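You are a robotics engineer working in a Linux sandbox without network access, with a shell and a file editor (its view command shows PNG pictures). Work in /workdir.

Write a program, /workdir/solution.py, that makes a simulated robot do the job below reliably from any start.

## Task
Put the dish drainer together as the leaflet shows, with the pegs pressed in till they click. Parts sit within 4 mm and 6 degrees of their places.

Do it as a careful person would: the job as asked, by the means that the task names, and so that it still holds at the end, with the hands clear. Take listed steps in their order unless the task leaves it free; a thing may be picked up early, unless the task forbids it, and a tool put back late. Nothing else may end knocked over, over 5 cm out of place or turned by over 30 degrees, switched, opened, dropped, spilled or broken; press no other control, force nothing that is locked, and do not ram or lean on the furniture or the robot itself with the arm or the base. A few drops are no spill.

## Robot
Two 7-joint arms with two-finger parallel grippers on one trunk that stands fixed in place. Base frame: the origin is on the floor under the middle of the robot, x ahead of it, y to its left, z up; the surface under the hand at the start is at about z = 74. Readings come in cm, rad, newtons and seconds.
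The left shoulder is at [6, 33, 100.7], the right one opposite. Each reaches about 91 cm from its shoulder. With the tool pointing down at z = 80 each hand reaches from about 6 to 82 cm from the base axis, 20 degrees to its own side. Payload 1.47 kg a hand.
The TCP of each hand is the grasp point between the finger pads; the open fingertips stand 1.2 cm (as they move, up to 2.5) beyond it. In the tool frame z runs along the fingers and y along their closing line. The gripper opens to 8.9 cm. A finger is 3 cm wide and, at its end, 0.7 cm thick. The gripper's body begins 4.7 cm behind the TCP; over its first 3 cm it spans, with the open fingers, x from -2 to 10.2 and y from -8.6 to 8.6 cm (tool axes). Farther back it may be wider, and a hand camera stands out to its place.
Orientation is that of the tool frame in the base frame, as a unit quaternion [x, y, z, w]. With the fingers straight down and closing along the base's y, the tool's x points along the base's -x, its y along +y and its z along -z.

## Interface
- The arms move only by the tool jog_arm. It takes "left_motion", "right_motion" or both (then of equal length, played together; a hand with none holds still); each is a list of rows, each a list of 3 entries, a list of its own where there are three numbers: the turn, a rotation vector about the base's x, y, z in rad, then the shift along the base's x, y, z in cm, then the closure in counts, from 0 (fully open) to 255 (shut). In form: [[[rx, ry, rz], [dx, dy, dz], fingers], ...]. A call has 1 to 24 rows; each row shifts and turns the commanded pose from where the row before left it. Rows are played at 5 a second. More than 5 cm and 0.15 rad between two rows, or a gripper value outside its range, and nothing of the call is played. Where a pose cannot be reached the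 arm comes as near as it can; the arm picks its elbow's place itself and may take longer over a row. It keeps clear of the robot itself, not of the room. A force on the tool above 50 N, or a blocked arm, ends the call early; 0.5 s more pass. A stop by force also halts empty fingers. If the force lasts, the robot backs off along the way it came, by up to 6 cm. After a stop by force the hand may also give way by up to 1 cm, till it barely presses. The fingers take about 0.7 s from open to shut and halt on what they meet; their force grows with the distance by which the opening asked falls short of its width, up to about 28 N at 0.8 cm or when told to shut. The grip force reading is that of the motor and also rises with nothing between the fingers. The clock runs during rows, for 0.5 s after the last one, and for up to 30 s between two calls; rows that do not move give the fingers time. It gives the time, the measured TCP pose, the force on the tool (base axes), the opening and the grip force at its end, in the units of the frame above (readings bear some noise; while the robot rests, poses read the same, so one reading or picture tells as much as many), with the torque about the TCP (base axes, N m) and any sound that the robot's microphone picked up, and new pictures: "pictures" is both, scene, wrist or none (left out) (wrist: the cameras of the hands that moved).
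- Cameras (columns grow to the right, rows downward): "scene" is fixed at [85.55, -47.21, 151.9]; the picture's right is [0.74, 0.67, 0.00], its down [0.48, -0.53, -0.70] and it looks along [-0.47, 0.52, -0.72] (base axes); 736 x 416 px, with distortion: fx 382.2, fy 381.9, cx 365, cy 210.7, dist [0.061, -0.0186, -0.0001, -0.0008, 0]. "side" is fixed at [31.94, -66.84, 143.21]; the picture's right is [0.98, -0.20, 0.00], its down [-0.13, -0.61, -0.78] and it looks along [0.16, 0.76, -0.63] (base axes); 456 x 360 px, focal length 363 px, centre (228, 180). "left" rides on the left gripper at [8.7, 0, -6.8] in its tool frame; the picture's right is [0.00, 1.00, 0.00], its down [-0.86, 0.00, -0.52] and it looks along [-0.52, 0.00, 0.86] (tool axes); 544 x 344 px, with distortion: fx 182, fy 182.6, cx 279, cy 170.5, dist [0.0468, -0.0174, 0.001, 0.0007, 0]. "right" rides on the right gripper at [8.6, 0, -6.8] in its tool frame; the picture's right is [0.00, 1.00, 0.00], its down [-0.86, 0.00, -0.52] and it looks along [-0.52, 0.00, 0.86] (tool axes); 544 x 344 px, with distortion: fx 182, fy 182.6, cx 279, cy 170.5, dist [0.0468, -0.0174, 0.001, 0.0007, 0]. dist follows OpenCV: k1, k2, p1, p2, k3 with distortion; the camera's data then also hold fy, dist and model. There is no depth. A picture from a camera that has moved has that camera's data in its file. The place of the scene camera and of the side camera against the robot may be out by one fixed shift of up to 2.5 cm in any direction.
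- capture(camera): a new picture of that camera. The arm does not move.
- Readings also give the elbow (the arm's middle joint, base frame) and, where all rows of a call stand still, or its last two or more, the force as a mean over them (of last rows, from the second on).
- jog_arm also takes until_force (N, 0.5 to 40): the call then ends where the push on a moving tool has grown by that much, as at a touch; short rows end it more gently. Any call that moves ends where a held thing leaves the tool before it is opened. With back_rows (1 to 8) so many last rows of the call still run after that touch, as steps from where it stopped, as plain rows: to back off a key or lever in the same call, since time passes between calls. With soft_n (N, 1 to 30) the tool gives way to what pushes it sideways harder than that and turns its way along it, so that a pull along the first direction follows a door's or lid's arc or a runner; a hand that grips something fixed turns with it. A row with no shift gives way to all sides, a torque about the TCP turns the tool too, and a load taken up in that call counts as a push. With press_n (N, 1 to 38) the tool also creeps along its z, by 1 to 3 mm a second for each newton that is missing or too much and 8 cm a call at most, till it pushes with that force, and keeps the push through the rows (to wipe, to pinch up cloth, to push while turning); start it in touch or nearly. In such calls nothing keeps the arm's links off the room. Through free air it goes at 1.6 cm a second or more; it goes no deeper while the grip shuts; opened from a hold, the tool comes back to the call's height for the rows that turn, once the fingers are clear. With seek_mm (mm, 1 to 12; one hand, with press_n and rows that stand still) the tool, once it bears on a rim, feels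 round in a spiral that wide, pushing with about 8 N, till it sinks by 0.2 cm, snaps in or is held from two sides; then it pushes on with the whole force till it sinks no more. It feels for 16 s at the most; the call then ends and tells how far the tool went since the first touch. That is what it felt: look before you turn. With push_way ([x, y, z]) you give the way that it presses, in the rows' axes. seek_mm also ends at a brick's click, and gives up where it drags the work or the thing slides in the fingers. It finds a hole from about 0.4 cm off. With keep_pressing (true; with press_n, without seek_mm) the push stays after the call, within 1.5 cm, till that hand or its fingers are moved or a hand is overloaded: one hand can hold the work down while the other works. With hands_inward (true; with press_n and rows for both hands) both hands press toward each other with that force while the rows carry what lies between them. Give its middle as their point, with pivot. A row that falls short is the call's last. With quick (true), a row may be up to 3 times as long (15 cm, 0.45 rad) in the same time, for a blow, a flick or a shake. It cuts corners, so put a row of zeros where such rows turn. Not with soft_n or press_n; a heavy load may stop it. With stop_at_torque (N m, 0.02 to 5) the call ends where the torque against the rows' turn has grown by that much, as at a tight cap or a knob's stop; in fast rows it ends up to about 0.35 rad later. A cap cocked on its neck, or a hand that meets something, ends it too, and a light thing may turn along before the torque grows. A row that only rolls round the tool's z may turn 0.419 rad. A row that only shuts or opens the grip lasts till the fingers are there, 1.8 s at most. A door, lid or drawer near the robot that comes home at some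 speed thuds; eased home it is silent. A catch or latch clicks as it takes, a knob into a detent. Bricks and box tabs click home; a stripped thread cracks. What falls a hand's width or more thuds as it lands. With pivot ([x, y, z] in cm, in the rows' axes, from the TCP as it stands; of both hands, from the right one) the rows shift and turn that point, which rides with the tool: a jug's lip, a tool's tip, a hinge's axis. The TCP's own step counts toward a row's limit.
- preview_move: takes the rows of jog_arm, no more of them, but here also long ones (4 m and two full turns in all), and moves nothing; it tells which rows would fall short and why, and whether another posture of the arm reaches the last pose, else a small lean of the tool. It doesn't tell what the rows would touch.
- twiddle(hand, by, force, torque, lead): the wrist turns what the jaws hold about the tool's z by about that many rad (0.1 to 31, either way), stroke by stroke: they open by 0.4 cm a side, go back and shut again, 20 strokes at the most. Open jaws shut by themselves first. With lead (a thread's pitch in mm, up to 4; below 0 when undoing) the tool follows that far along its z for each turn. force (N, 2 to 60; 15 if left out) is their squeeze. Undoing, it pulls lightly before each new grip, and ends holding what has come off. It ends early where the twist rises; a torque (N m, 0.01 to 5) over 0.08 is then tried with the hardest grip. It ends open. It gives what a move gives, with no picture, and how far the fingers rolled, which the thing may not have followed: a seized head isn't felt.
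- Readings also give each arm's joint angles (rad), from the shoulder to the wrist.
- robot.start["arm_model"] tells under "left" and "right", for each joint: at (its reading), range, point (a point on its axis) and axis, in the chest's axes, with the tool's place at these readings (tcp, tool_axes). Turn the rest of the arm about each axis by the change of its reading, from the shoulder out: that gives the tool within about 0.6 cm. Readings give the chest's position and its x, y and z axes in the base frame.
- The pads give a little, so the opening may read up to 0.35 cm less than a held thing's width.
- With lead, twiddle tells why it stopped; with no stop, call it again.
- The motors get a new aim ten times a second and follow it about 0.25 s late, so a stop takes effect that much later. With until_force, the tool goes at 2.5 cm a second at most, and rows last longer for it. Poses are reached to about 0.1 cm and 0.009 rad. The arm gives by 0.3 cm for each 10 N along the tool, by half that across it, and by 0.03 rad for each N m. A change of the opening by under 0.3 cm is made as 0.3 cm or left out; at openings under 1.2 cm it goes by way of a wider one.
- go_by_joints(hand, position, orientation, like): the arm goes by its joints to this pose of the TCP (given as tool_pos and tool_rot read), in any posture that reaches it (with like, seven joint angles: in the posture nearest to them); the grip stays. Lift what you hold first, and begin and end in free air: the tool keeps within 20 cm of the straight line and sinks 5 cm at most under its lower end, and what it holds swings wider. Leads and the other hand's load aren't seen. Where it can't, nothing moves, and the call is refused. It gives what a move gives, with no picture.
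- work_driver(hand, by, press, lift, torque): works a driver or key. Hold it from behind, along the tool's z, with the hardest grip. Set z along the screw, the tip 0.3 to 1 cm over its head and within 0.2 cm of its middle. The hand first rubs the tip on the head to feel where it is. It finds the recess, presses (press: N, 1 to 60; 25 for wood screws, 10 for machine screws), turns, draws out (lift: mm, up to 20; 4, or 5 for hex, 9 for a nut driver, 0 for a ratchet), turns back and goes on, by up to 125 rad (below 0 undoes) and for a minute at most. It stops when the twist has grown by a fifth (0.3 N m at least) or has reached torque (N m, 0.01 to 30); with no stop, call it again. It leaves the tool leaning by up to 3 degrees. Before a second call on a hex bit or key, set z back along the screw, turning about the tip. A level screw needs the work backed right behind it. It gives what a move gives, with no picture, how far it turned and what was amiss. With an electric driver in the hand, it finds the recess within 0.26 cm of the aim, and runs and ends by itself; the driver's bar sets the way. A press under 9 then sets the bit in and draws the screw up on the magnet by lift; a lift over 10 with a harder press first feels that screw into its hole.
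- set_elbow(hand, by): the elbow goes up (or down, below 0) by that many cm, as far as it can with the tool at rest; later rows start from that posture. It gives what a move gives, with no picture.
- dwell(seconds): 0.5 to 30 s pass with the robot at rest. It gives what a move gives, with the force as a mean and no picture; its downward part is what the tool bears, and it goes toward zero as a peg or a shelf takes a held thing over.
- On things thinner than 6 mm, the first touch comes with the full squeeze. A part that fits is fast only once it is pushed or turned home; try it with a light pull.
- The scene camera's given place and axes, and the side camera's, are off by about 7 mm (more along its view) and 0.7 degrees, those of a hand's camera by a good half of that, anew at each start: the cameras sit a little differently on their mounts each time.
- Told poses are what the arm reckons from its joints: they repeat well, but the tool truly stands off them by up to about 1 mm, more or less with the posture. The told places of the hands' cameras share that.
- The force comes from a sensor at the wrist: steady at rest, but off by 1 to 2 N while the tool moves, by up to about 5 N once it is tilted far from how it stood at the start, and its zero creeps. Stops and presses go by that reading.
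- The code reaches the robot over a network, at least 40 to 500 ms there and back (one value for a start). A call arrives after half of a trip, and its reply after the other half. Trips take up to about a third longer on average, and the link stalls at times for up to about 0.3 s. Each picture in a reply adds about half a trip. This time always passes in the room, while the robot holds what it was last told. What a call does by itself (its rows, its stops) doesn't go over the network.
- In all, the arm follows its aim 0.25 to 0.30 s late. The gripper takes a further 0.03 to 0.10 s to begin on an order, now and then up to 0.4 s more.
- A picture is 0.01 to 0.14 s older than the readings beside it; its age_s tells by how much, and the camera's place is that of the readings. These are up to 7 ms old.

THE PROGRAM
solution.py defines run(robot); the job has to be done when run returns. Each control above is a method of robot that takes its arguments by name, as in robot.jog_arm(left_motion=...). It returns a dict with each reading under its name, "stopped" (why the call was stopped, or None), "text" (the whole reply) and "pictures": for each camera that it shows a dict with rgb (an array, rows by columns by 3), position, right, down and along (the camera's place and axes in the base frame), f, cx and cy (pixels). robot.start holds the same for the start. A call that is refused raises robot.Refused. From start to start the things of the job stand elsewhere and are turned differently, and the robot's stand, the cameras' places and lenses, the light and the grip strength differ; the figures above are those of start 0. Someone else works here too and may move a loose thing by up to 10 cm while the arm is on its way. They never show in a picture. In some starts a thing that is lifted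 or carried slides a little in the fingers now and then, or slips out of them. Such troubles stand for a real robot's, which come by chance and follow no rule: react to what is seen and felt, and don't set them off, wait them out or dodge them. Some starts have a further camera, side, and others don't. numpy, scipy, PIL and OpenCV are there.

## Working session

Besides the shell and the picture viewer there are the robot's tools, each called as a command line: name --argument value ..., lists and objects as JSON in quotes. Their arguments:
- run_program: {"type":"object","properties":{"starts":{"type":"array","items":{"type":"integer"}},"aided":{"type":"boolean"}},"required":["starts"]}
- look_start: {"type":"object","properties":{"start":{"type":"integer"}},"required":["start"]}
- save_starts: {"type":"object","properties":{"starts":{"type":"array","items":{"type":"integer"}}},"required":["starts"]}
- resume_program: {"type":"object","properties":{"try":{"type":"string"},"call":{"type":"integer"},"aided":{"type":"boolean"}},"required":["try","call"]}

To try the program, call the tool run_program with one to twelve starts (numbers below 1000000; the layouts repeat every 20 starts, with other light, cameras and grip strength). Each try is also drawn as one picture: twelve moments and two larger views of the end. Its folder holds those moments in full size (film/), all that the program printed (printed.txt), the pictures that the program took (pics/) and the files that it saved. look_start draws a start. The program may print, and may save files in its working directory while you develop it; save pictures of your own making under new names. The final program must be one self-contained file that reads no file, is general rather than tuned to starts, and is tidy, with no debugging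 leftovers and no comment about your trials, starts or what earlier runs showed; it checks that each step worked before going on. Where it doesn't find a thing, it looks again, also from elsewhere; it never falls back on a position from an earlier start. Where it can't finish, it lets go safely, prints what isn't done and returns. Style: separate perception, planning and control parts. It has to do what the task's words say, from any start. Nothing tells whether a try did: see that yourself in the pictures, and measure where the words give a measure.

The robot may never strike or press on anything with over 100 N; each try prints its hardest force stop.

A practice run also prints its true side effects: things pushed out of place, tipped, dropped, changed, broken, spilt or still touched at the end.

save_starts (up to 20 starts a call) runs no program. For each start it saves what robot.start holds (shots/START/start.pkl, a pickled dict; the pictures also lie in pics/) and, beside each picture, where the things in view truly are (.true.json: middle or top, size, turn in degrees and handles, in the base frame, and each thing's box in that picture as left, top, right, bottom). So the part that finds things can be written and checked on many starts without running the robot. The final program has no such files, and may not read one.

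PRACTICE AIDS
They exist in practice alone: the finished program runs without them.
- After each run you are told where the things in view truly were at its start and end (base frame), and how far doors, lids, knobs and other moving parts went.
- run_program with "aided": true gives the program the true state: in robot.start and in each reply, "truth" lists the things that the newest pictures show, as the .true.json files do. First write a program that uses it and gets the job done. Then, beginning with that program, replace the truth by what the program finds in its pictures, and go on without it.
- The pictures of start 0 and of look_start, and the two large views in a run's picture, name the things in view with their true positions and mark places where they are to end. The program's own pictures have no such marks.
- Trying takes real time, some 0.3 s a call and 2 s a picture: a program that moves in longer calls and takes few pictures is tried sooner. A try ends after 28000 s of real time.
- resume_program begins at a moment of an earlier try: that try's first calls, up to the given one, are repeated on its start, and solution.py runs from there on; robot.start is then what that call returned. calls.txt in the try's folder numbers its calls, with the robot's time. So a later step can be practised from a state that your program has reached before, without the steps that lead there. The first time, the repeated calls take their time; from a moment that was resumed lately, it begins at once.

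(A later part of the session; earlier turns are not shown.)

```bash
cd /workdir; cat src/a_geom.py src/b_kit.py
```

```text
"""Assembles the dish drainer in the leaflet's order: spout, tall hoops, low hoops, cup, divider, pegs.

Sections: geometry, the kit and the gripper (models), perception, planning, control, the job.
Lengths are in cm. A pose is a 4 x 4 matrix in the robot's base frame.
"""
import copy
import itertools
import math
from dataclasses import dataclass, field, replace

import cv2
import numpy as np
from scipy import ndimage
from scipy.spatial import cKDTree
from scipy.spatial.transform import Rotation


# ======================================================================================== geometry

UP = np.array([0.0, 0.0, 1.0])
inv = np.linalg.inv
norm = np.linalg.norm


def rotation(vector):
    return cv2.Rodrigues(np.asarray(vector, float))[0]


def rotvec(matrix):
    return Rotation.from_matrix(matrix[:3, :3]).as_rotvec()


def frame(matrix=np.eye(3), origin=(0, 0, 0)):
    pose = np.eye(4)
    pose[:3, :3], pose[:3, 3] = matrix, origin
    return pose


def shift(x=0.0, y=0.0, z=0.0):
    return frame(origin=(x, y, z))


def turn(axis, degrees):
    return frame(rotation(np.eye(3)["xyz".index(axis)] * math.radians(degrees)))


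def upright(x, y, z, yaw):
    return shift(x, y, z) @ turn("z", yaw)


def nudge(six):
    """The small pose change given by a rotation vector and a shift."""
    return frame(rotation(six[:3]), six[3:])


def carry(pose, points):
    return np.asarray(points, float) @ pose[:3, :3].T + pose[:3, 3]


def raised(pose, height):
    return shift(z=height) @ pose


def yaw_of(pose):
    return math.degrees(math.atan2(pose[1, 0], pose[0, 0]))


def tilt_of(pose):
    return math.degrees(math.acos(np.clip(pose[2, 2], -1, 1)))


def angle_between(a, b):
    return math.degrees(norm(rotvec(a @ inv(b))))


def gap(a, b):
    return norm(a[:3, 3] - b[:3, 3])


def unit(vectors):
    return vectors / np.maximum(norm(vectors, axis=-1, keepdims=True), 1e-9)


def grid(*axes):
    return np.array(list(itertools.product(*axes)), float)


def span(low, high, step):
    return np.linspace(low, high, max(2, math.ceil(abs(high - low) / step) + 1))


def box_skin(xs, ys, zs, step=0.5, lid=True):
    """Points on the four sides of a box, and on its top if it has a lid."""
    points = grid(span(*xs, step), span(*ys, step), span(*zs, step))
    return points[np.isin(points[:, 0], xs) | np.isin(points[:, 1], ys) | lid & (points[:, 2] == zs[1])]


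def ring(radius, z, count=16):
    a = np.arange(count) * 2 * math.pi / count
    return np.c_[radius * np.cos(a), radius * np.sin(a), np.full(count, z)]


def box_distance(points, boxes):
    """Distance of each point from the nearest of some axis-aligned boxes (rows of low and high corner)."""
    outside = np.maximum(boxes[None, :, 0] - points[:, None], points[:, None] - boxes[None, :, 1])
    return norm(np.maximum(outside, 0), axis=2).min(axis=1)


def distances(points, cloud):
    """Distance of each point from the nearest point of a cloud."""
    return cKDTree(cloud).query(points)[0]

# ========================================================================= the kit and the gripper
# A part's frame has its origin in the middle of its underside, z up, and y the way the fingers close on it.

@dataclass(eq=False)
class Kind:
    name: str
    shade: str                  # what it looks like
    size: tuple                 # along x, y, z
    pieces: list                # convex pieces whose union gives the outline
    cloud: np.ndarray           # surface points, for clearance
    core: np.ndarray            # points within the outline, for searching
    turns: tuple                # turns about z that leave the part looking the same
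    entry: float                # how far it sinks from first meeting its seat till it is home
    hold: tuple                 # the point that goes between the pads for fitting it
    width: float                # between the pads there
    depths: tuple               # how far the fingertips may pass that point, best first
    pinches: list               # (point, axis, width) wherever it can be gripped; the pads close along the axis,
    rod: bool = False           # or across it if the part is a round rod

    @property
    def middle(self):
        return np.array([0, 0, self.size[2] / 2])


WALL = 0.28                     # of the cup and of the spout
WIRE_RADIUS = 0.3
HOOP_BEND = 2.0


def pinches(xs, ys, zs, axis, width):
    return [(point, np.eye(3)["xyz".index(axis)], width) for point in grid(xs, ys, zs)]


def prism(outline_xz, y_low, y_high):
    return np.array([(x, y, z) for x, z in outline_xz for y in (y_low, y_high)], float)


def hoop_kind(name, half_span, height):
    top, bend = height - WIRE_RADIUS, HOOP_BEND
    leg = [(half_span, 0, z) for z in span(0, top - bend, 0.5)[:-1]]
    arc = [(half_span - bend + bend * math.cos(a), 0, top - bend + bend * math.sin(a)) for a in span(0, math.pi / 2, 0.25)[:-1]]
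    half = np.array(leg + arc + [(x, 0, top) for x in span(half_span - bend, 0, 0.5)])
    wire = np.r_[half, half[-2::-1] * (-1, 1, 1)]
    straight_bar = half_span - bend - 1.0
    return Kind(name, "chrome", (2 * (half_span + WIRE_RADIUS), 0.6, height), [wire],
                cloud=np.concatenate([wire + (0, y, z) for y, z in ((WIRE_RADIUS, 0), (-WIRE_RADIUS, 0), (0, WIRE_RADIUS))]),
                core=wire, turns=(0, 180), entry=1.9, hold=(0, 0, top), width=0.6, depths=(1.8, 1.4, 1.0), rod=True,
                pinches=(pinches((-half_span, half_span), (0,), span(0.6, top - bend - 1.0, 1.2), "z", 0.6)
                         + pinches(span(-straight_bar, straight_bar, 1.3), (0,), (top,), "x", 0.6)))


def spout_kind():
    wall = [(-2.7, 0), (2.7, 0), (2.7, 0.9), (0.2, 2.05), (-2.7, 2.05)]
    ear = [(-2.7, 0), (-2.35, 0), (-2.35, 2.05), (-2.7, 2.05)]
    pieces = [grid((-2.7, 2.7), (-1.7, 1.7), (0, 0.3)), prism(wall, 1.4, 1.7), prism(wall, -1.7, -1.4),
              prism(ear, 1.4, 2.4), prism(ear, -2.4, -1.4)]
    cloud = grid(span(-2.7, 2.7, 0.45), span(-1.7, 1.7, 0.45), span(0, 2.1, 0.45))
    cloud = cloud[((abs(cloud[:, 1]) == 1.7) | (cloud[:, 2] == 0)) & (cloud[:, 2] < 2.35 - 0.46 * cloud[:, 0])]
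    core = grid(span(-2.4, 2.4, 0.6), span(-1.4, 1.4, 0.7), (0.3, 1.0, 1.7))
    return Kind("spout", "green", (5.4, 4.8, 2.2), pieces, cloud=np.r_[cloud, grid((-2.7, -2.4), (-2.4, 2.4), span(0, 2.1, 0.45))],
                core=np.r_[core[core[:, 2] < 2.0 - 0.46 * core[:, 0]], grid((-2.5,), (-2.1, 2.1), (0.3, 1.0, 1.7))],
                turns=(0,), entry=2.3, hold=(0.3, 0, 1.3), width=3.4, depths=(1.0, 0.6, 0.2),
                pinches=(pinches((-0.4, 0.4, 1.2), (0,), (0.6, 1.2), "y", 3.4) + pinches((-0.4, 0.4, 1.2), (-1.55, 1.55), (1.3,), "y", WALL)
                         + pinches((0,), (0,), (0.3,), "x", 5.4) + pinches((-1.2,), (-1.4, 1.4), (1.03,), "z", 2.05)
                         + pinches((-2.0, 2.0), (0,), (0.15,), "z", WALL)))


def cup_kind():
    corner = 0.6
    outline = np.concatenate([ring(corner, 0)[np.arange(4 * k, 4 * k + 5) % 16] + (sx * (4.5 - corner), sy * (2.8 - corner), 0)
                              for k, (sx, sy) in enumerate(((1, 1), (-1, 1), (-1, -1), (1, -1)))])
    return Kind("cup", "green", (9.0, 5.6, 9.5), [np.r_[outline, outline + 9.45 * UP]],
                cloud=box_skin((-4.5, 4.5), (-2.8, 2.8), (9.5, 0)), core=box_skin((-4.1, 4.1), (-2.4, 2.4), (0.4, 9.1), 1.0),
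                turns=(0, 180), entry=1.6, hold=(0, 0, 7.8), width=5.6, depths=(1.6, 0.8),
                pinches=(pinches((-2.5, 0, 2.5), (0,), (1.7, 4.75, 7.8), "y", 5.6)
                         + pinches((-4.36, 4.36), (-0.6, 0, 0.6), (8.9,), "x", WALL) + pinches((-2.3, 2.3), (-2.66, 2.66), (8.9,), "y", WALL)))


def divider_kind():
    plate = [(-2.38, 0), (2.38, 0), (2.38, 8.9), (1.35, 9.45), (-1.35, 9.45), (-2.38, 8.9)]
    tab = [(-1.35, 8.0), (1.35, 8.0), (1.35, 10.85), (1.0, 11.15), (-1.0, 11.15), (-1.35, 10.85)]
    return Kind("divider", "cream", (4.8, 0.3, 11.2), [prism(plate, -0.15, 0.15), prism(tab, -0.15, 0.15)],
                cloud=np.r_[box_skin((-2.4, 2.4), (-0.15, 0.15), (0, 9.0)), box_skin((-1.4, 1.4), (-0.15, 0.15), (9.0, 11.2))],
                core=np.r_[grid(span(-2.1, 2.1, 0.7), (0,), span(0.3, 8.7, 0.7)), grid(span(-1, 1, 0.7), (0,), (9.4, 10.1, 10.8))],
                turns=(0, 180), entry=9.2, hold=(0, 0, 10.3), width=0.3, depths=(1.3, 0.7, 0.3),
                pinches=(pinches((0,), (0,), span(0.8, 8.0, 1.2), "x", 4.76) + pinches((0,), (0,), (11.0,), "x", 2.7)
                         + pinches((-1.5, 1.5), (0,), (1.0, 4.5, 8.0), "y", 0.3) + pinches((0,), (0,), (0.9, 10.3), "y", 0.3)))


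def peg_kind():
    pieces = [np.r_[ring(0.3, 0), ring(0.4, 0.15), ring(0.4, 1.7)],
              np.r_[ring(0.95, 1.6), ring(0.95, 1.85), ring(0.65, 2.3)],
              np.r_[ring(0.66, 1.7), ring(0.6, 10.8), ring(0.45, 11.2), ring(0.2, 11.4)]]
    return Kind("peg", "green", (1.9, 1.9, 11.4), pieces,
                cloud=np.concatenate([ring(0.65 if z > 1.5 else 0.4, z, 6) for z in span(0, 11.4, 0.6)] + [ring(0.95, 1.7, 10)]),
                core=np.concatenate([grid((0,), (0,), span(0.2, 11.2, 0.5)), ring(0.7, 1.8, 4)] + [ring(0.35, z, 3) for z in span(2.5, 10.5, 1)]),
                turns=tuple(range(0, 360, 30)), entry=1.6, hold=(0, 0, 9.7), width=1.25, depths=(1.4,), rod=True,
                pinches=pinches((0,), (0,), span(4.0, 10.4, 1.1), "z", 1.25))


SPOUT, CUP, DIVIDER, PEG = spout_kind(), cup_kind(), divider_kind(), peg_kind()
TALL_HOOP, LOW_HOOP = hoop_kind("tall hoop", 5.5, 9.8), hoop_kind("low hoop", 3.8, 6.4)
HOOPS = (TALL_HOOP, LOW_HOOP)

# The drainer's base: its x points to the end with the notch and the cup's collar.
BASE_HALF = (16.0, 10.5)
BASE_FLOOR, BASE_RIM, COLLAR_TOP, BORE_TOP, SOCKET_TOP = 0.88, 3.2, 2.4, 2.6, 2.8
TALL_XS, LOW_XS, PEG_XS = (-13.5, -9.9, -6.3, -2.7), (0.9, 4.5), (-11.5, -3.0, 5.5)
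HOOP_Y, PEG_Y, NOTCH_Y = 3.0, -7.47, -5.5
COLLAR = (11.2, 4.2)
BORES = np.r_[grid(TALL_XS, (HOOP_Y + 5.5, HOOP_Y - 5.5), (BORE_TOP,)),
              grid(LOW_XS, (HOOP_Y + 3.8, HOOP_Y - 3.8), (BORE_TOP,)), grid(PEG_XS, (PEG_Y,), (BORE_TOP,))]
BORE_RADII = np.array([0.36] * 12 + [0.46] * 3)

# The leaflet's steps: each part with its seat in the base's frame.
STEPS = ([(SPOUT, upright(17.9, NOTCH_Y, 1.0, 0))]
         + [(TALL_HOOP, upright(x, HOOP_Y, BASE_FLOOR, 90)) for x in TALL_XS]
         + [(LOW_HOOP, upright(x, HOOP_Y, BASE_FLOOR, 90)) for x in LOW_XS]
         + [(CUP, upright(*COLLAR, BASE_FLOOR, 90)), (DIVIDER, upright(*COLLAR, 1.3, 0))]
         + [(PEG, upright(x, PEG_Y, 1.3, 0)) for x in PEG_XS])


def base_cloud():
    walls = box_skin((-BASE_HALF[0], BASE_HALF[0]), (-BASE_HALF[1], BASE_HALF[1]), (0, BASE_RIM), 0.6, lid=False)
    walls = walls[(walls[:, 0] < BASE_HALF[0]) | (abs(walls[:, 1] - NOTCH_Y) > 1.8)]
    sockets = [ring(radius + 0.4, z, 8) + (x, y, 0) for (x, y, _), radius in zip(BORES, BORE_RADII) for z in (1.8, SOCKET_TOP)]
    collar = box_skin((-3.15, 3.15), (-4.85, 4.85), (1.6, COLLAR_TOP), 0.6, lid=False) + (*COLLAR, 0)
    return np.concatenate([walls, collar] + sockets)


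BASE_CLOUD = base_cloud()


def rectangle_marks(centre, half, z, corner, step):
    """Rows of a point on a level rectangle's sides, away from the corners, and the outward direction there."""
    marks = []
    for axis, sign in itertools.product((0, 1), (1, -1)):
        out, along = sign * np.eye(3)[axis], np.eye(3)[1 - axis]
        marks += [((*centre, z) + half[axis] * out + t * along, out)
                  for t in span(corner - half[1 - axis], half[1 - axis] - corner, step)]
    return np.array(marks)


# The light top faces of the rim and of the collar.
RIM_LINE, COLLAR_LINE = ((0, 0), (15.82, 10.28), BASE_RIM + 0.05), (COLLAR, (3.05, 4.75), COLLAR_TOP)
BASE_LINES = np.r_[rectangle_marks(*RIM_LINE, 1.5, 1.0), rectangle_marks(*COLLAR_LINE, 0.9, 1.0)]
BASE_LINES = BASE_LINES[(BASE_LINES[:, 0, 0] < 15.5) | (abs(BASE_LINES[:, 0, 1] - NOTCH_Y) > 3.2)]
BASE_GLINTS = np.concatenate([rectangle_marks(*line, 0.2, 0.3)[:, 0] for line in (RIM_LINE, COLLAR_LINE)]
                             + [ring(radius + 0.2, 0.1, 10) + bore for bore, radius in zip(BORES, BORE_RADII)])

# The two boards that the parts come on: x along the long side, pointing away from the robot.
BOARD_HALF, BOARD_TOP = (15.0, 11.5), 0.9
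BOARD_EDGES = rectangle_marks((0, 0), BOARD_HALF, BOARD_TOP, 0.8, 1.0)
HOOP_SLOTS = [upright(x, y, BOARD_TOP, 0) for x in (-7.6, 7.6) for y in (-7.5, 0, 7.5)]
DIVIDER_SLOT = upright(-9.97, -5.5, BOARD_TOP, 90)
PEG_HOLDERS = [upright(11.02, y, BOARD_TOP + 0.2, 0) for y in (8.0, 1.5, -5.0)]
HOOP_RAILS = np.concatenate([carry(slot, box_skin((-6.7, 6.7), (-0.9, 0.9), (0, 2.4), 0.7)) for slot in HOOP_SLOTS])
CUP_BOARD_HOLDERS = np.concatenate([carry(DIVIDER_SLOT, box_skin((-2.8, 2.8), (-0.7, 0.7), (0, 2.5)))]
                                   + [carry(holder, box_skin((-0.9, 0.9), (-0.9, 0.9), (0, 1.8))) for holder in PEG_HOLDERS])

# The leaflet leans back from its foot; x points away from the robot.
LEAFLET_CLOUD = np.array([(0.59 * s, y, 0.81 * s) for s in span(0, 33, 1.0) for y in span(-21.5, 21.5, 1.0)])

LEAFLET_HEIGHT, PARTS_HEIGHT = 27.0, 12.6

FULL_OPENING = 8.9
CAMERA_IN_TOOL = np.array([8.65, 0.0, -6.8])
CAMERA_LEAN = 31.0


def fingertip(opening):
    """How far the fingertips stand beyond the TCP."""
    return math.sqrt(5.2 ** 2 - (opening / 2 - 1) ** 2) - 2.7


def gripper_boxes(opening):
    """The hand as boxes in the tool frame."""
    inner, tip = opening / 2, fingertip(opening)
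    knee = np.array([inner + 1.4, tip - 4.6])
    corner = np.array([np.interp(opening, (0.7, 4.6, 8.9), values) for values in ((5.7, 7.3, 8.8), (-4.0, -5.3, -7.3))])
    side = [((-1.5, inner, tip - 1.0), (1.5, inner + 0.75, tip)), ((-1.5, inner, -5.0), (1.5, inner + 1.4, tip - 1.0))]
    for k in range(6):
        (y0, z0), y1 = knee + (corner - knee) * k / 6, knee[0] + (corner[0] - knee[0]) * (k + 1) / 6
        side.append(((-1.5, y0, -9.0), (1.5, y1, z0)))
    other = [((low[0], -high[1], low[2]), (high[0], -low[1], high[2])) for low, high in side]
    body = [((-2.4, -5.4, -8.0), (2.4, 5.4, -4.7)), ((-3.8, -5.4, -19.0), (3.8, 5.4, -8.0)),
            ((-6.2, -1.6, -13.3), (-3.0, 1.6, -7.6)), ((-5.5, -5.5, -32.0), (5.5, 5.5, -19.0)),
            ((3.5, -1.0, -13.2), (8.0, 1.0, -9.0)), ((7.0, -1.8, -10.7), (10.9, 1.8, -6.3))]
    return np.array(side + other + body)


def hand_cloud(opening):
    """Points on the hand's surface in the tool frame, close together on the fingers."""
    return np.concatenate([box_skin(*box.T, 0.6 if box[1, 2] > -2 else 1.5) for box in gripper_boxes(opening)])


@dataclass(eq=False)
class Part:
    kind: Kind
    pose: np.ndarray
    seat: np.ndarray = None     # its pose in the base's frame, once it is fitted
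    in_holder: bool = False

    @property
    def centre(self):
        return carry(self.pose, self.kind.middle)

    @property
    def astray(self):
        """True for a loose part that doesn't stand as it was laid out."""
        return self.seat is None and not self.in_holder and (self.kind not in (CUP, SPOUT) or tilt_of(self.pose) > 30)


@dataclass
class World:
    """What is known of the work table. A part that a hand holds isn't among the parts."""
    table: float = 74.0
    unknown: float = LEAFLET_HEIGHT     # how high things that haven't been found yet may stand
    base: np.ndarray = None
    hoop_board: np.ndarray = None
    cup_board: np.ndarray = None
    leaflet: np.ndarray = None
    parts: list = field(default_factory=list)

    def move_base(self, pose):
        self.base = self.flat(pose)
        for part in self.seated():
            part.pose = self.base @ part.seat

    def flat(self, pose):
        return upright(*pose[:2, 3], self.table, yaw_of(pose))

    def seated(self):
        return [part for part in self.parts if part.seat is not None]

    def loose(self, *kinds):
        return [part for part in self.parts if part.seat is None and part.kind in kinds]

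    def free_bores(self):
        feet = [carry(part.seat, foot) for part in self.seated() if part.kind in (PEG, *HOOPS)
                for foot in (part.kind.pieces[0][0], part.kind.pieces[0][-1])]
        return [k for k, bore in enumerate(BORES) if all(norm((foot - bore)[:2]) > 1 for foot in feet)]

    def floor(self, points):
        """Height of the surface under each point."""
        height = np.full(len(points), self.table)
        for pose, half, top in ((self.hoop_board, BOARD_HALF, BOARD_TOP), (self.cup_board, BOARD_HALF, BOARD_TOP),
                                (self.base, BASE_HALF, BASE_FLOOR)):
            if pose is not None:
                height[np.all(abs(carry(inv(pose), points)[:, :2]) < half, axis=1)] = self.table + top
        return height

    def rested(self, kind, pose):
        """The pose, raised if the part would else reach into the surface under it."""
        points = carry(pose, kind.cloud)
        return raised(pose, np.clip(np.sort(self.floor(points) - points[:, 2])[-4], 0, 0.3))

    def lookalikes(self, kind, but=()):
        """Points on the known things that could be taken for a part of this kind."""
        things = [(part.pose, part.kind.cloud) for part in self.parts if part.kind.shade == kind.shade and part not in but]
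        things += [(self.base, BASE_GLINTS)] if kind in HOOPS else []
        return np.concatenate([carry(pose, cloud) for pose, cloud in things] + [np.zeros((0, 3))])

    def part_cloud(self, but=()):
        return np.concatenate([carry(part.pose, part.kind.cloud) for part in self.parts if part not in but] + [np.zeros((1, 3))])

    def obstacles(self, but=()):
        things = [(self.hoop_board, HOOP_RAILS), (self.cup_board, CUP_BOARD_HOLDERS), (self.leaflet, LEAFLET_CLOUD), (self.base, BASE_CLOUD)]
        return np.concatenate([carry(pose, cloud) for pose, cloud in things if pose is not None] + [self.part_cloud(but)])
```

```bash
cd /workdir; sed -n 1,340p src/c_perception.py
```

```text
# ====================================================================================== perception

WORK_AREA = ((28.0, -55.0), (78.0, 62.0))   # where the base and the boards are sought

# Hues are (ln green/red, ln green/blue).
BASE_HUE, WOOD_HUE = np.array([0.0, 0.05]), np.array([-0.22, 0.42])


def ramp(values, low, high):
    return np.clip((values - low) / (high - low), 0, 1)


@dataclass
class Camera:
    """What has been learnt about a hand's camera."""
    mount: np.ndarray = field(default_factory=lambda: np.eye(4))    # its true pose in the frame of its told pose
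    cast: np.ndarray = field(default_factory=lambda: np.zeros(2))   # the hue that it adds
    table: np.ndarray = field(default_factory=lambda: np.zeros(3))  # hue and brightness of the table in its pictures
    calibrated: bool = False


class View:
    """A picture from a hand's camera, with the pose that it was taken from."""

    def __init__(self, picture, tool, opening, camera):
        axes = np.c_[picture["right"], picture["down"], picture["along"]]
        self.told = frame(Rotation.from_matrix(axes).as_matrix(), picture["position"])
        self.camera = camera
        self.focal = np.array([picture["f"], picture.get("fy", picture["f"])])
        self.centre = np.array([picture["cx"], picture["cy"]])
        self.distortion = picture.get("dist", (0, 0, 0, 0, 0))
        self.rgb = cv2.GaussianBlur(picture["rgb"].astype(np.float32), (0, 0), 0.6)
        self.light = cv2.GaussianBlur(130 * (picture["rgb"] / np.float32(130)) ** 2.2, (0, 0), 0.6)
        self.grey = np.log(self.rgb.mean(axis=2) + 8)
        red, green, blue = np.moveaxis(np.log(self.rgb + 4), -1, 0)
        self.hue = np.stack([green - red, green - blue], -1)
        self.tool = tool
        self.free = np.pad(np.ones(np.array(self.grey.shape) - 4, np.uint8), 2)     # 1 where the picture is of use
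        self.free = self.without_hand(tool, gripper_boxes(opening)[:17]).free
        self.shades = {}

    @property
    def eye(self):
        return (self.told @ self.camera.mount)[:3, 3]

    def moved(self, change):
        view = copy.copy(self)
        view.told = change @ self.told
        return view

    def without_hand(self, tool, boxes):
        view, covered = copy.copy(self), np.zeros_like(self.free)
        for box in boxes:
            corners = self.project(carry(tool, grid(*box.T)))
            cv2.fillConvexPoly(covered, cv2.convexHull(np.clip(corners, -3000, 3000).astype(np.int32)), 1)
        view.free = self.free * (1 - cv2.dilate(covered, np.ones((5, 5), np.uint8)))
        return view

    def without(self, points):
        """The view with the things at these points left out."""
        view = copy.copy(self)
        view.free = self.free.copy()
        for (u, v), scale in zip(np.clip(self.project(points), -3000, 3000), self.scale(points)):
            cv2.circle(view.free, (round(u), round(v)), math.ceil(min(0.33 * scale, 12)), 0, -1)
        return view

    def shade(self, name):
        key = (name, *self.camera.cast, *self.camera.table)
        if key not in self.shades:
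            self.shades[key] = self.likeness(name)
        return self.shades[key]

    def likeness(self, name):
        """How much each pixel looks like the named stuff, from 0 to 1."""
        hue = self.hue - self.camera.cast
        from_table = norm(cv2.GaussianBlur(self.hue, (0, 0), 1.0) - self.camera.table[:2], axis=2)
        lighter = self.grey - self.camera.table[2]
        neutral = ramp(norm(hue - BASE_HUE, axis=2), 0.22, 0.15) * ramp(from_table, 0.04, 0.09)
        return {"green": lambda: ramp(hue[..., 0] + 0.5 * hue[..., 1], 0.22, 0.42) * ramp(hue[..., 1], 0.25, 0.45),
                "wood": lambda: ramp(norm(hue - WOOD_HUE, axis=2), 0.36, 0.2) * ramp(hue[..., 0], 0.0, -0.12) * ramp(lighter, -0.7, -0.4),
                "table": lambda: ramp(from_table, 0.1, 0.05) * ramp(abs(lighter), 0.7, 0.5),
                "base": lambda: neutral * ramp(abs(lighter + 0.15), 0.65, 0.5),
                "metal": lambda: ramp(hue[..., 0], -0.16, -0.08) * ramp(from_table, 0.04, 0.09) * ramp(hue[..., 1], 0.45, 0.3),
                "paper": lambda: neutral * ramp(lighter, 0.2, 0.35),
                "chrome": lambda: ramp(self.whiter(7), 0.08, 0.3) * ramp(hue[..., 0], -0.2, -0.12),
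                "cream": lambda: ramp(self.whiter(61), 0.2, 0.4) * ramp(hue[..., 0], -0.2, -0.12)}[name]().astype(np.float32)

    def whiter(self, width):
        """By how much things narrower than `width` pixels are whiter than what surrounds them."""
        return cv2.morphologyEx(np.log(self.rgb.min(axis=2) + 15), cv2.MORPH_TOPHAT, cv2.getStructuringElement(cv2.MORPH_ELLIPSE, (width, width)))

    def scale(self, points):
        """Pixels to the cm at the points."""
        return self.focal[0] / np.maximum(carry(inv(self.told @ self.camera.mount), points)[:, 2], 1.0)

    def project(self, points, mount=None):
        local = carry(inv(self.told @ (self.camera.mount if mount is None else mount)), points)
        x, y = np.moveaxis(local[..., :2] / np.maximum(local[..., 2:], 0.3), -1, 0)
        k1, k2, p1, p2, k3 = self.distortion
        r = np.minimum(x * x + y * y, 3.6)
        gain = 1 + r * (k1 + r * (k2 + r * k3))
        bent = np.stack([x * gain + 2 * p1 * x * y + p2 * (r + 2 * x * x), y * gain + p1 * (r + 2 * y * y) + 2 * p2 * x * y], -1)
        return bent * self.focal + self.centre

    @staticmethod
    def sample(image, pixels):
        if image.ndim == 3:
            return np.stack([View.sample(layer, pixels) for layer in np.moveaxis(image, -1, 0)], -1)
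        return ndimage.map_coordinates(image, np.moveaxis(pixels, -1, 0)[::-1], order=1, mode="nearest", output=np.float32)

    def shows(self, points, cloud=None, margin=0.5):
        """Which points lie in the picture, hidden neither by the hand nor by a cloud of surface points."""
        seen = self.sample(self.free, self.project(points)) > 0.99
        if cloud is not None and len(cloud) and seen.any():
            rays, others = points[seen] - self.eye, cloud - self.eye
            lengths = norm(rays, axis=1)[:, None]
            along = (rays / lengths) @ others.T
            across = (others ** 2).sum(axis=1) - along ** 2
            seen[seen] = ~((across < margin ** 2) & (along > 0) & (along < lengths - 0.3)).any(axis=1)
        return seen


def peaks(rows):
    """Where each row of values has its maximum, between the samples; nan for a maximum at an end."""
    k = rows.argmax(axis=1)
    inner = np.clip(k, 1, rows.shape[1] - 2)
    before, at, after = (rows[np.arange(len(rows)), inner + d] for d in (-1, 0, 1))
    return np.where(k == inner, k + 0.5 * (before - after) / np.minimum(before - 2 * at + after, -1e-9), np.nan)


def square_to(vectors):
    return unit(vectors[:, ::-1] * (1, -1))


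# ------------------------------------------------------------------------ fitting a model to pictures

@dataclass
class Marks:
    """Points of a model that were looked for in one view. Each is to lie on a line of the picture."""
    view: View
    points: np.ndarray          # in the model's frame
    pixels: np.ndarray          # a pixel on the line; nan where none was found
    normals: np.ndarray         # across the line
    noise: float                # in pixels

    def __post_init__(self):
        found = np.isfinite(self.pixels[:, 0])
        self.sought = len(found)
        self.points, self.pixels, self.normals = self.points[found], self.pixels[found], self.normals[found]

    def errors(self, pose, mount=None):
        return ((self.view.project(carry(pose, self.points), mount) - self.pixels) * self.normals).sum(axis=1)


@dataclass
class Fit:
    pose: np.ndarray
    sought: int
    matched: int
    doubt: np.ndarray           # standard deviations of the turn and of the shift, in the model's frame

    @property
    def share(self):
        return self.matched / max(self.sought, 1)


def solve(misfit, state, spread):
    """Robust least squares, with `spread` as the deviations from zero that are to be expected of the state."""
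    for _ in range(6):
        errors = misfit(state)
        slopes = np.stack([(misfit(state + 1e-4 * step) - errors) / 1e-4 for step in np.eye(len(state))], axis=1)
        weights = 1 / (1 + (errors / max(1.0, 1.5 * np.median(abs(errors)) if len(errors) else 0)) ** 2)
        normal = slopes.T @ (slopes * weights[:, None]) + np.diag(spread ** -2.0)
        state = state - np.linalg.solve(normal, slopes.T @ (weights * errors) + state / spread ** 2)
    return state, np.sqrt(np.diag(inv(normal)))


def adjust(pose, sight, spread, reaches):
    """Moves a model till it matches the pictures. `sight(pose, reach)` gives the Marks found within `reach` cm."""
    state = np.zeros(6)
    for reach in reaches:
        marks = sight(pose @ nudge(state), reach)
        state, doubt = solve(lambda x: np.concatenate([m.errors(pose @ nudge(x)) / m.noise for m in marks] + [[]]),
                             state, np.array(spread))
    pose = pose @ nudge(state)
    return Fit(pose, sum(m.sought for m in marks), sum(int((abs(m.errors(pose)) < 1.2).sum()) for m in marks), doubt)


# ---------------------------------------------------------------------------------------- the base

def bore_marks(view, base, bores, reach, cloud=None):
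    """The dark bores of the sockets, each as two marks."""
    step, places = 0.06, []
    bores = [k for k, seen in zip(bores, view.shows(carry(base, BORES[bores]), cloud, 0.8)) if seen]
    for k in bores:
        inner, slack = round(1.9 * BORE_RADII[k] / step), round(reach / step)
        ticks = np.arange(-inner - slack, inner + slack + 1) * step
        offsets = grid(ticks, ticks, (0,)).reshape(len(ticks), len(ticks), 3)
        patch = view.sample(view.grey, view.project(carry(base, BORES[k] + offsets)))
        radius = norm(offsets, axis=2)[slack:-slack, slack:-slack]
        bright, disc = np.clip((radius - BORE_RADII[k]) / 0.25 + 0.5, 0, 1), radius <= inner * step
        match = cv2.matchTemplate(patch, ((bright - bright[disc].mean()) * disc / disc.sum()).astype(np.float32), cv2.TM_CCORR)
        i, j = np.unravel_index(match.argmax(), match.shape)
        window = patch[i:i + len(disc), j:j + len(disc)][disc]
        clear = match[i, j] > 0.02 and np.corrcoef(window, bright[disc])[0, 1] > 0.7
        places.append(BORES[k] + np.r_[peaks(np.stack([match[:, j], match[i]])) - slack, 0] * (step if clear else np.nan))
    pixels = view.project(carry(base, np.reshape(places, (-1, 3))))
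    return Marks(view, np.repeat(BORES[bores], 2, axis=0), np.repeat(pixels, 2, axis=0), np.tile(np.eye(2), (len(bores), 1)), 0.4)


def level_profiles(view, image, pose, lines, ticks):
    """Profiles of an image across the level lines of a model, and the lines' normals in the picture."""
    points, out = lines[:, 0], lines[:, 1]
    along = np.cross(UP, out)
    samples = points[:, None, None] + ticks[:, None, None] * out[:, None, None] + span(-0.4, 0.4, 0.2)[:, None] * along[:, None, None]
    tangents = view.project(carry(pose, points + 0.1 * along)) - view.project(carry(pose, points))
    return view.sample(image, view.project(carry(pose, samples))).mean(axis=2), square_to(tangents)


def rim_marks(view, base, reach, cloud=None):
    """The light top faces of the rim and of the collar."""
    step, side = 0.04, 8
    lines = BASE_LINES[view.shows(carry(base, BASE_LINES[:, 0]), cloud, 0.7)]
    slack = round(reach / step)
    profiles, normals = level_profiles(view, view.grey, base, lines, np.arange(-slack - side, slack + side + 1) * step)
    rise, fall = profiles[:, side:-side] - profiles[:, :-2 * side], profiles[:, side:-side] - profiles[:, 2 * side:]
    ridge = np.minimum(rise, fall) + 0.25 * (rise + fall)
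    offsets = np.where(np.minimum(rise, fall).max(axis=1) > 0.03, (peaks(ridge) - slack) * step, np.nan)
    return Marks(view, lines[:, 0], view.project(carry(base, lines[:, 0] + offsets[:, None] * lines[:, 1])), normals, 1.5)


def fit_base(views, base, bores, cloud, load, reaches):
    """Fits the base's pose. `cloud` and `load` (in the tool frame) are points on the things that may hide some of it."""
    clouds = [cloud if load is None else np.r_[cloud, carry(view.tool, load)] for view in views]

    def sight(pose, reach):
        return ([bore_marks(view, pose, bores, reach, hiding) for view, hiding in zip(views, clouds)]
                + [rim_marks(view, pose, reach, hiding) for view, hiding in zip(views, clouds)])

    return adjust(base, sight, (0.002, 0.002, 0.05, 1.0, 1.0, 0.08), reaches)


def calibrate(views, base):
    """Learns a camera's mount and colour cast from views of the empty base. Gives the base's pose, or None."""
    spread = np.array([0.01, 0.01, 0.01, 0.5, 0.5, 1.0, 0.002, 0.002, 0.1, 2.0, 2.0, 0.3])
    state, camera = np.zeros(12), views[0].camera
    camera.mount = np.eye(4)

    def misfit(x):
        return np.concatenate([m.errors(base @ nudge(x[6:]), nudge(x[:6])) / m.noise for m in marks])

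    for reach in (1.0, 0.6, 0.3):
        marks = [bore_marks(view, base @ nudge(state[6:]), range(len(BORES)), reach) for view in views]
        state, doubt = solve(misfit, state, spread)
        camera.mount = nudge(state[:6])
    if (abs(misfit(state)) < 2).sum() < 80:
        return None
    dbg('calib', len(misfit(state)) // 2, np.median(abs(misfit(state))) * 0.4, state, doubt[:6], doubt[11])  #DBG
    base = base @ nudge(state[6:])
    floor = carry(base, grid(span(-13, 5, 1), (1.5, 3.0, 4.5), (BASE_FLOOR,)))
    camera.cast = np.median(np.concatenate([view.sample(view.hue, view.project(floor[view.shows(floor)])) for view in views]), axis=0) - BASE_HUE
    camera.calibrated = True
    return base


# ------------------------------------------------------------------------------ the boards and parts

STEP = 0.5      # pixels between the samples of a profile


def profiles_across(view, image, pixels, normals, ticks):
    """An image's values along the normals, averaged a little along the line."""
    along = normals[:, ::-1] * (1, -1)
    samples = pixels[:, None, None] + ticks[:, None, None] * normals[:, None, None] + np.array([-1.0, 0, 1])[:, None] * along[:, None, None]
    return view.sample(image, samples).mean(axis=2)


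def edge_marks(view, pose, points, normals, reach, shade, noise):
    """Where the picture has an edge near each point, with the named shade (or anything) on its inner side."""
    places = carry(pose, points)
    pixels, reaches = view.project(places), np.maximum(reach * view.scale(places), 1.5)[:, None]
    side, slack = 4, math.ceil(reaches.max(initial=1) / STEP) + 1
    ticks = np.arange(-slack - side, slack + side + 1) * STEP
    colours, light = (profiles_across(view, image, pixels, normals, ticks) for image in (view.rgb, view.light))
    worth, change = (norm(rows[:, side + 2:2 - side] - rows[:, side - 2:-2 - side], axis=2) for rows in (colours, light))
    worth /= 20 + colours[:, side:-side].mean(axis=2)
    if shade:
        inside = profiles_across(view, view.shade(shade), pixels, normals, ticks)
        worth *= ramp(inside[:, :-2 * side] - inside[:, 2 * side:], 0.1, 0.6)
    worth = np.minimum(worth, 0.3 + 0.1 * worth) * ramp(abs(ticks[side:-side]) / reaches, 3.0, 0) * (abs(ticks[side:-side]) <= reaches)
    near = abs(np.arange(worth.shape[1]) - worth.argmax(axis=1)[:, None]) <= 3
    offsets = np.where(worth.max(axis=1) > 0.04, (peaks(change * near) - slack) * STEP, np.nan)
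    return Marks(view, points, pixels + offsets[:, None] * normals, normals, noise)


def fit_board(views, board, cloud=None):
    def sight(pose, reach):
        marks = []
        for view in views:
            points, out = np.moveaxis(BOARD_EDGES[view.shows(carry(pose, BOARD_EDGES[:, 0]), cloud)], 1, 0)
            facing = ((carry(inv(pose), view.eye) - points) * out).sum(axis=1) > 0
            points = points - facing[:, None] * BOARD_TOP * UP
            pixels = view.project(carry(pose, points))
            normals = square_to(view.project(carry(pose, points + 0.1 * np.cross(UP, out))) - pixels)
            normals *= np.sign(((view.project(carry(pose, points + 0.1 * out)) - pixels) * normals).sum(axis=1))[:, None]
            marks.append(edge_marks(view, pose, points, normals, reach, "wood", 1.0))
        return marks

    return adjust(board, sight, (0.002, 0.002, 0.1, 2.0, 2.0, 0.05), (1.6, 0.8, 0.4))


def outline(view, kind, pose):
    """Points of a solid part that lie on its outline in the picture, and the outline's outward normals."""
    hulls, points, normals = [], [], []
    for piece in kind.pieces:
        pixels = view.project(carry(pose, piece))
        order = cv2.convexHull(pixels.astype(np.float32), returnPoints=False)[:, 0]
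        corners, sides = pixels[order], pixels[np.roll(order, -1)] - pixels[order]
        outward = square_to(sides)
        outward *= np.sign(((corners - corners.mean(axis=0)) * outward).sum())
        ends = np.cumsum(norm(sides, axis=1))
        stations = np.linspace(0, ends[-1], int(np.clip(ends[-1] / 2.5, 8, 80)), endpoint=False)
        k = np.searchsorted(ends, stations)
        back = ((ends[k] - stations) / np.maximum(norm(sides[k], axis=1), 1e-9))[:, None]
        hulls.append((corners, outward))
        points.append(back * piece[order[k]] + (1 - back) * piece[np.roll(order, -1)[k]])
        normals.append(outward[k])
    points, normals = np.concatenate(points), np.concatenate(normals)
    outer = np.ones(len(points), bool)
    for beyond, (corners, outward) in itertools.product((0.7, 2.0), hulls):
        probes = view.project(carry(pose, points)) + beyond * normals
        outer &= (((probes[:, None] - corners) * outward).sum(axis=2) > 0).any(axis=1)
    return points[outer], normals[outer]


def wire_marks(view, kind, pose, reach, cloud, above):
    """A chrome wire shows as a strip, as wide as the wire, in which the picture is restless."""
    wire = kind.pieces[0]
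    keep = view.shows(carry(pose, wire), cloud, 0.6) & (wire[:, 2] > above)
    tangents = np.gradient(view.project(carry(pose, wire)), axis=0)
```

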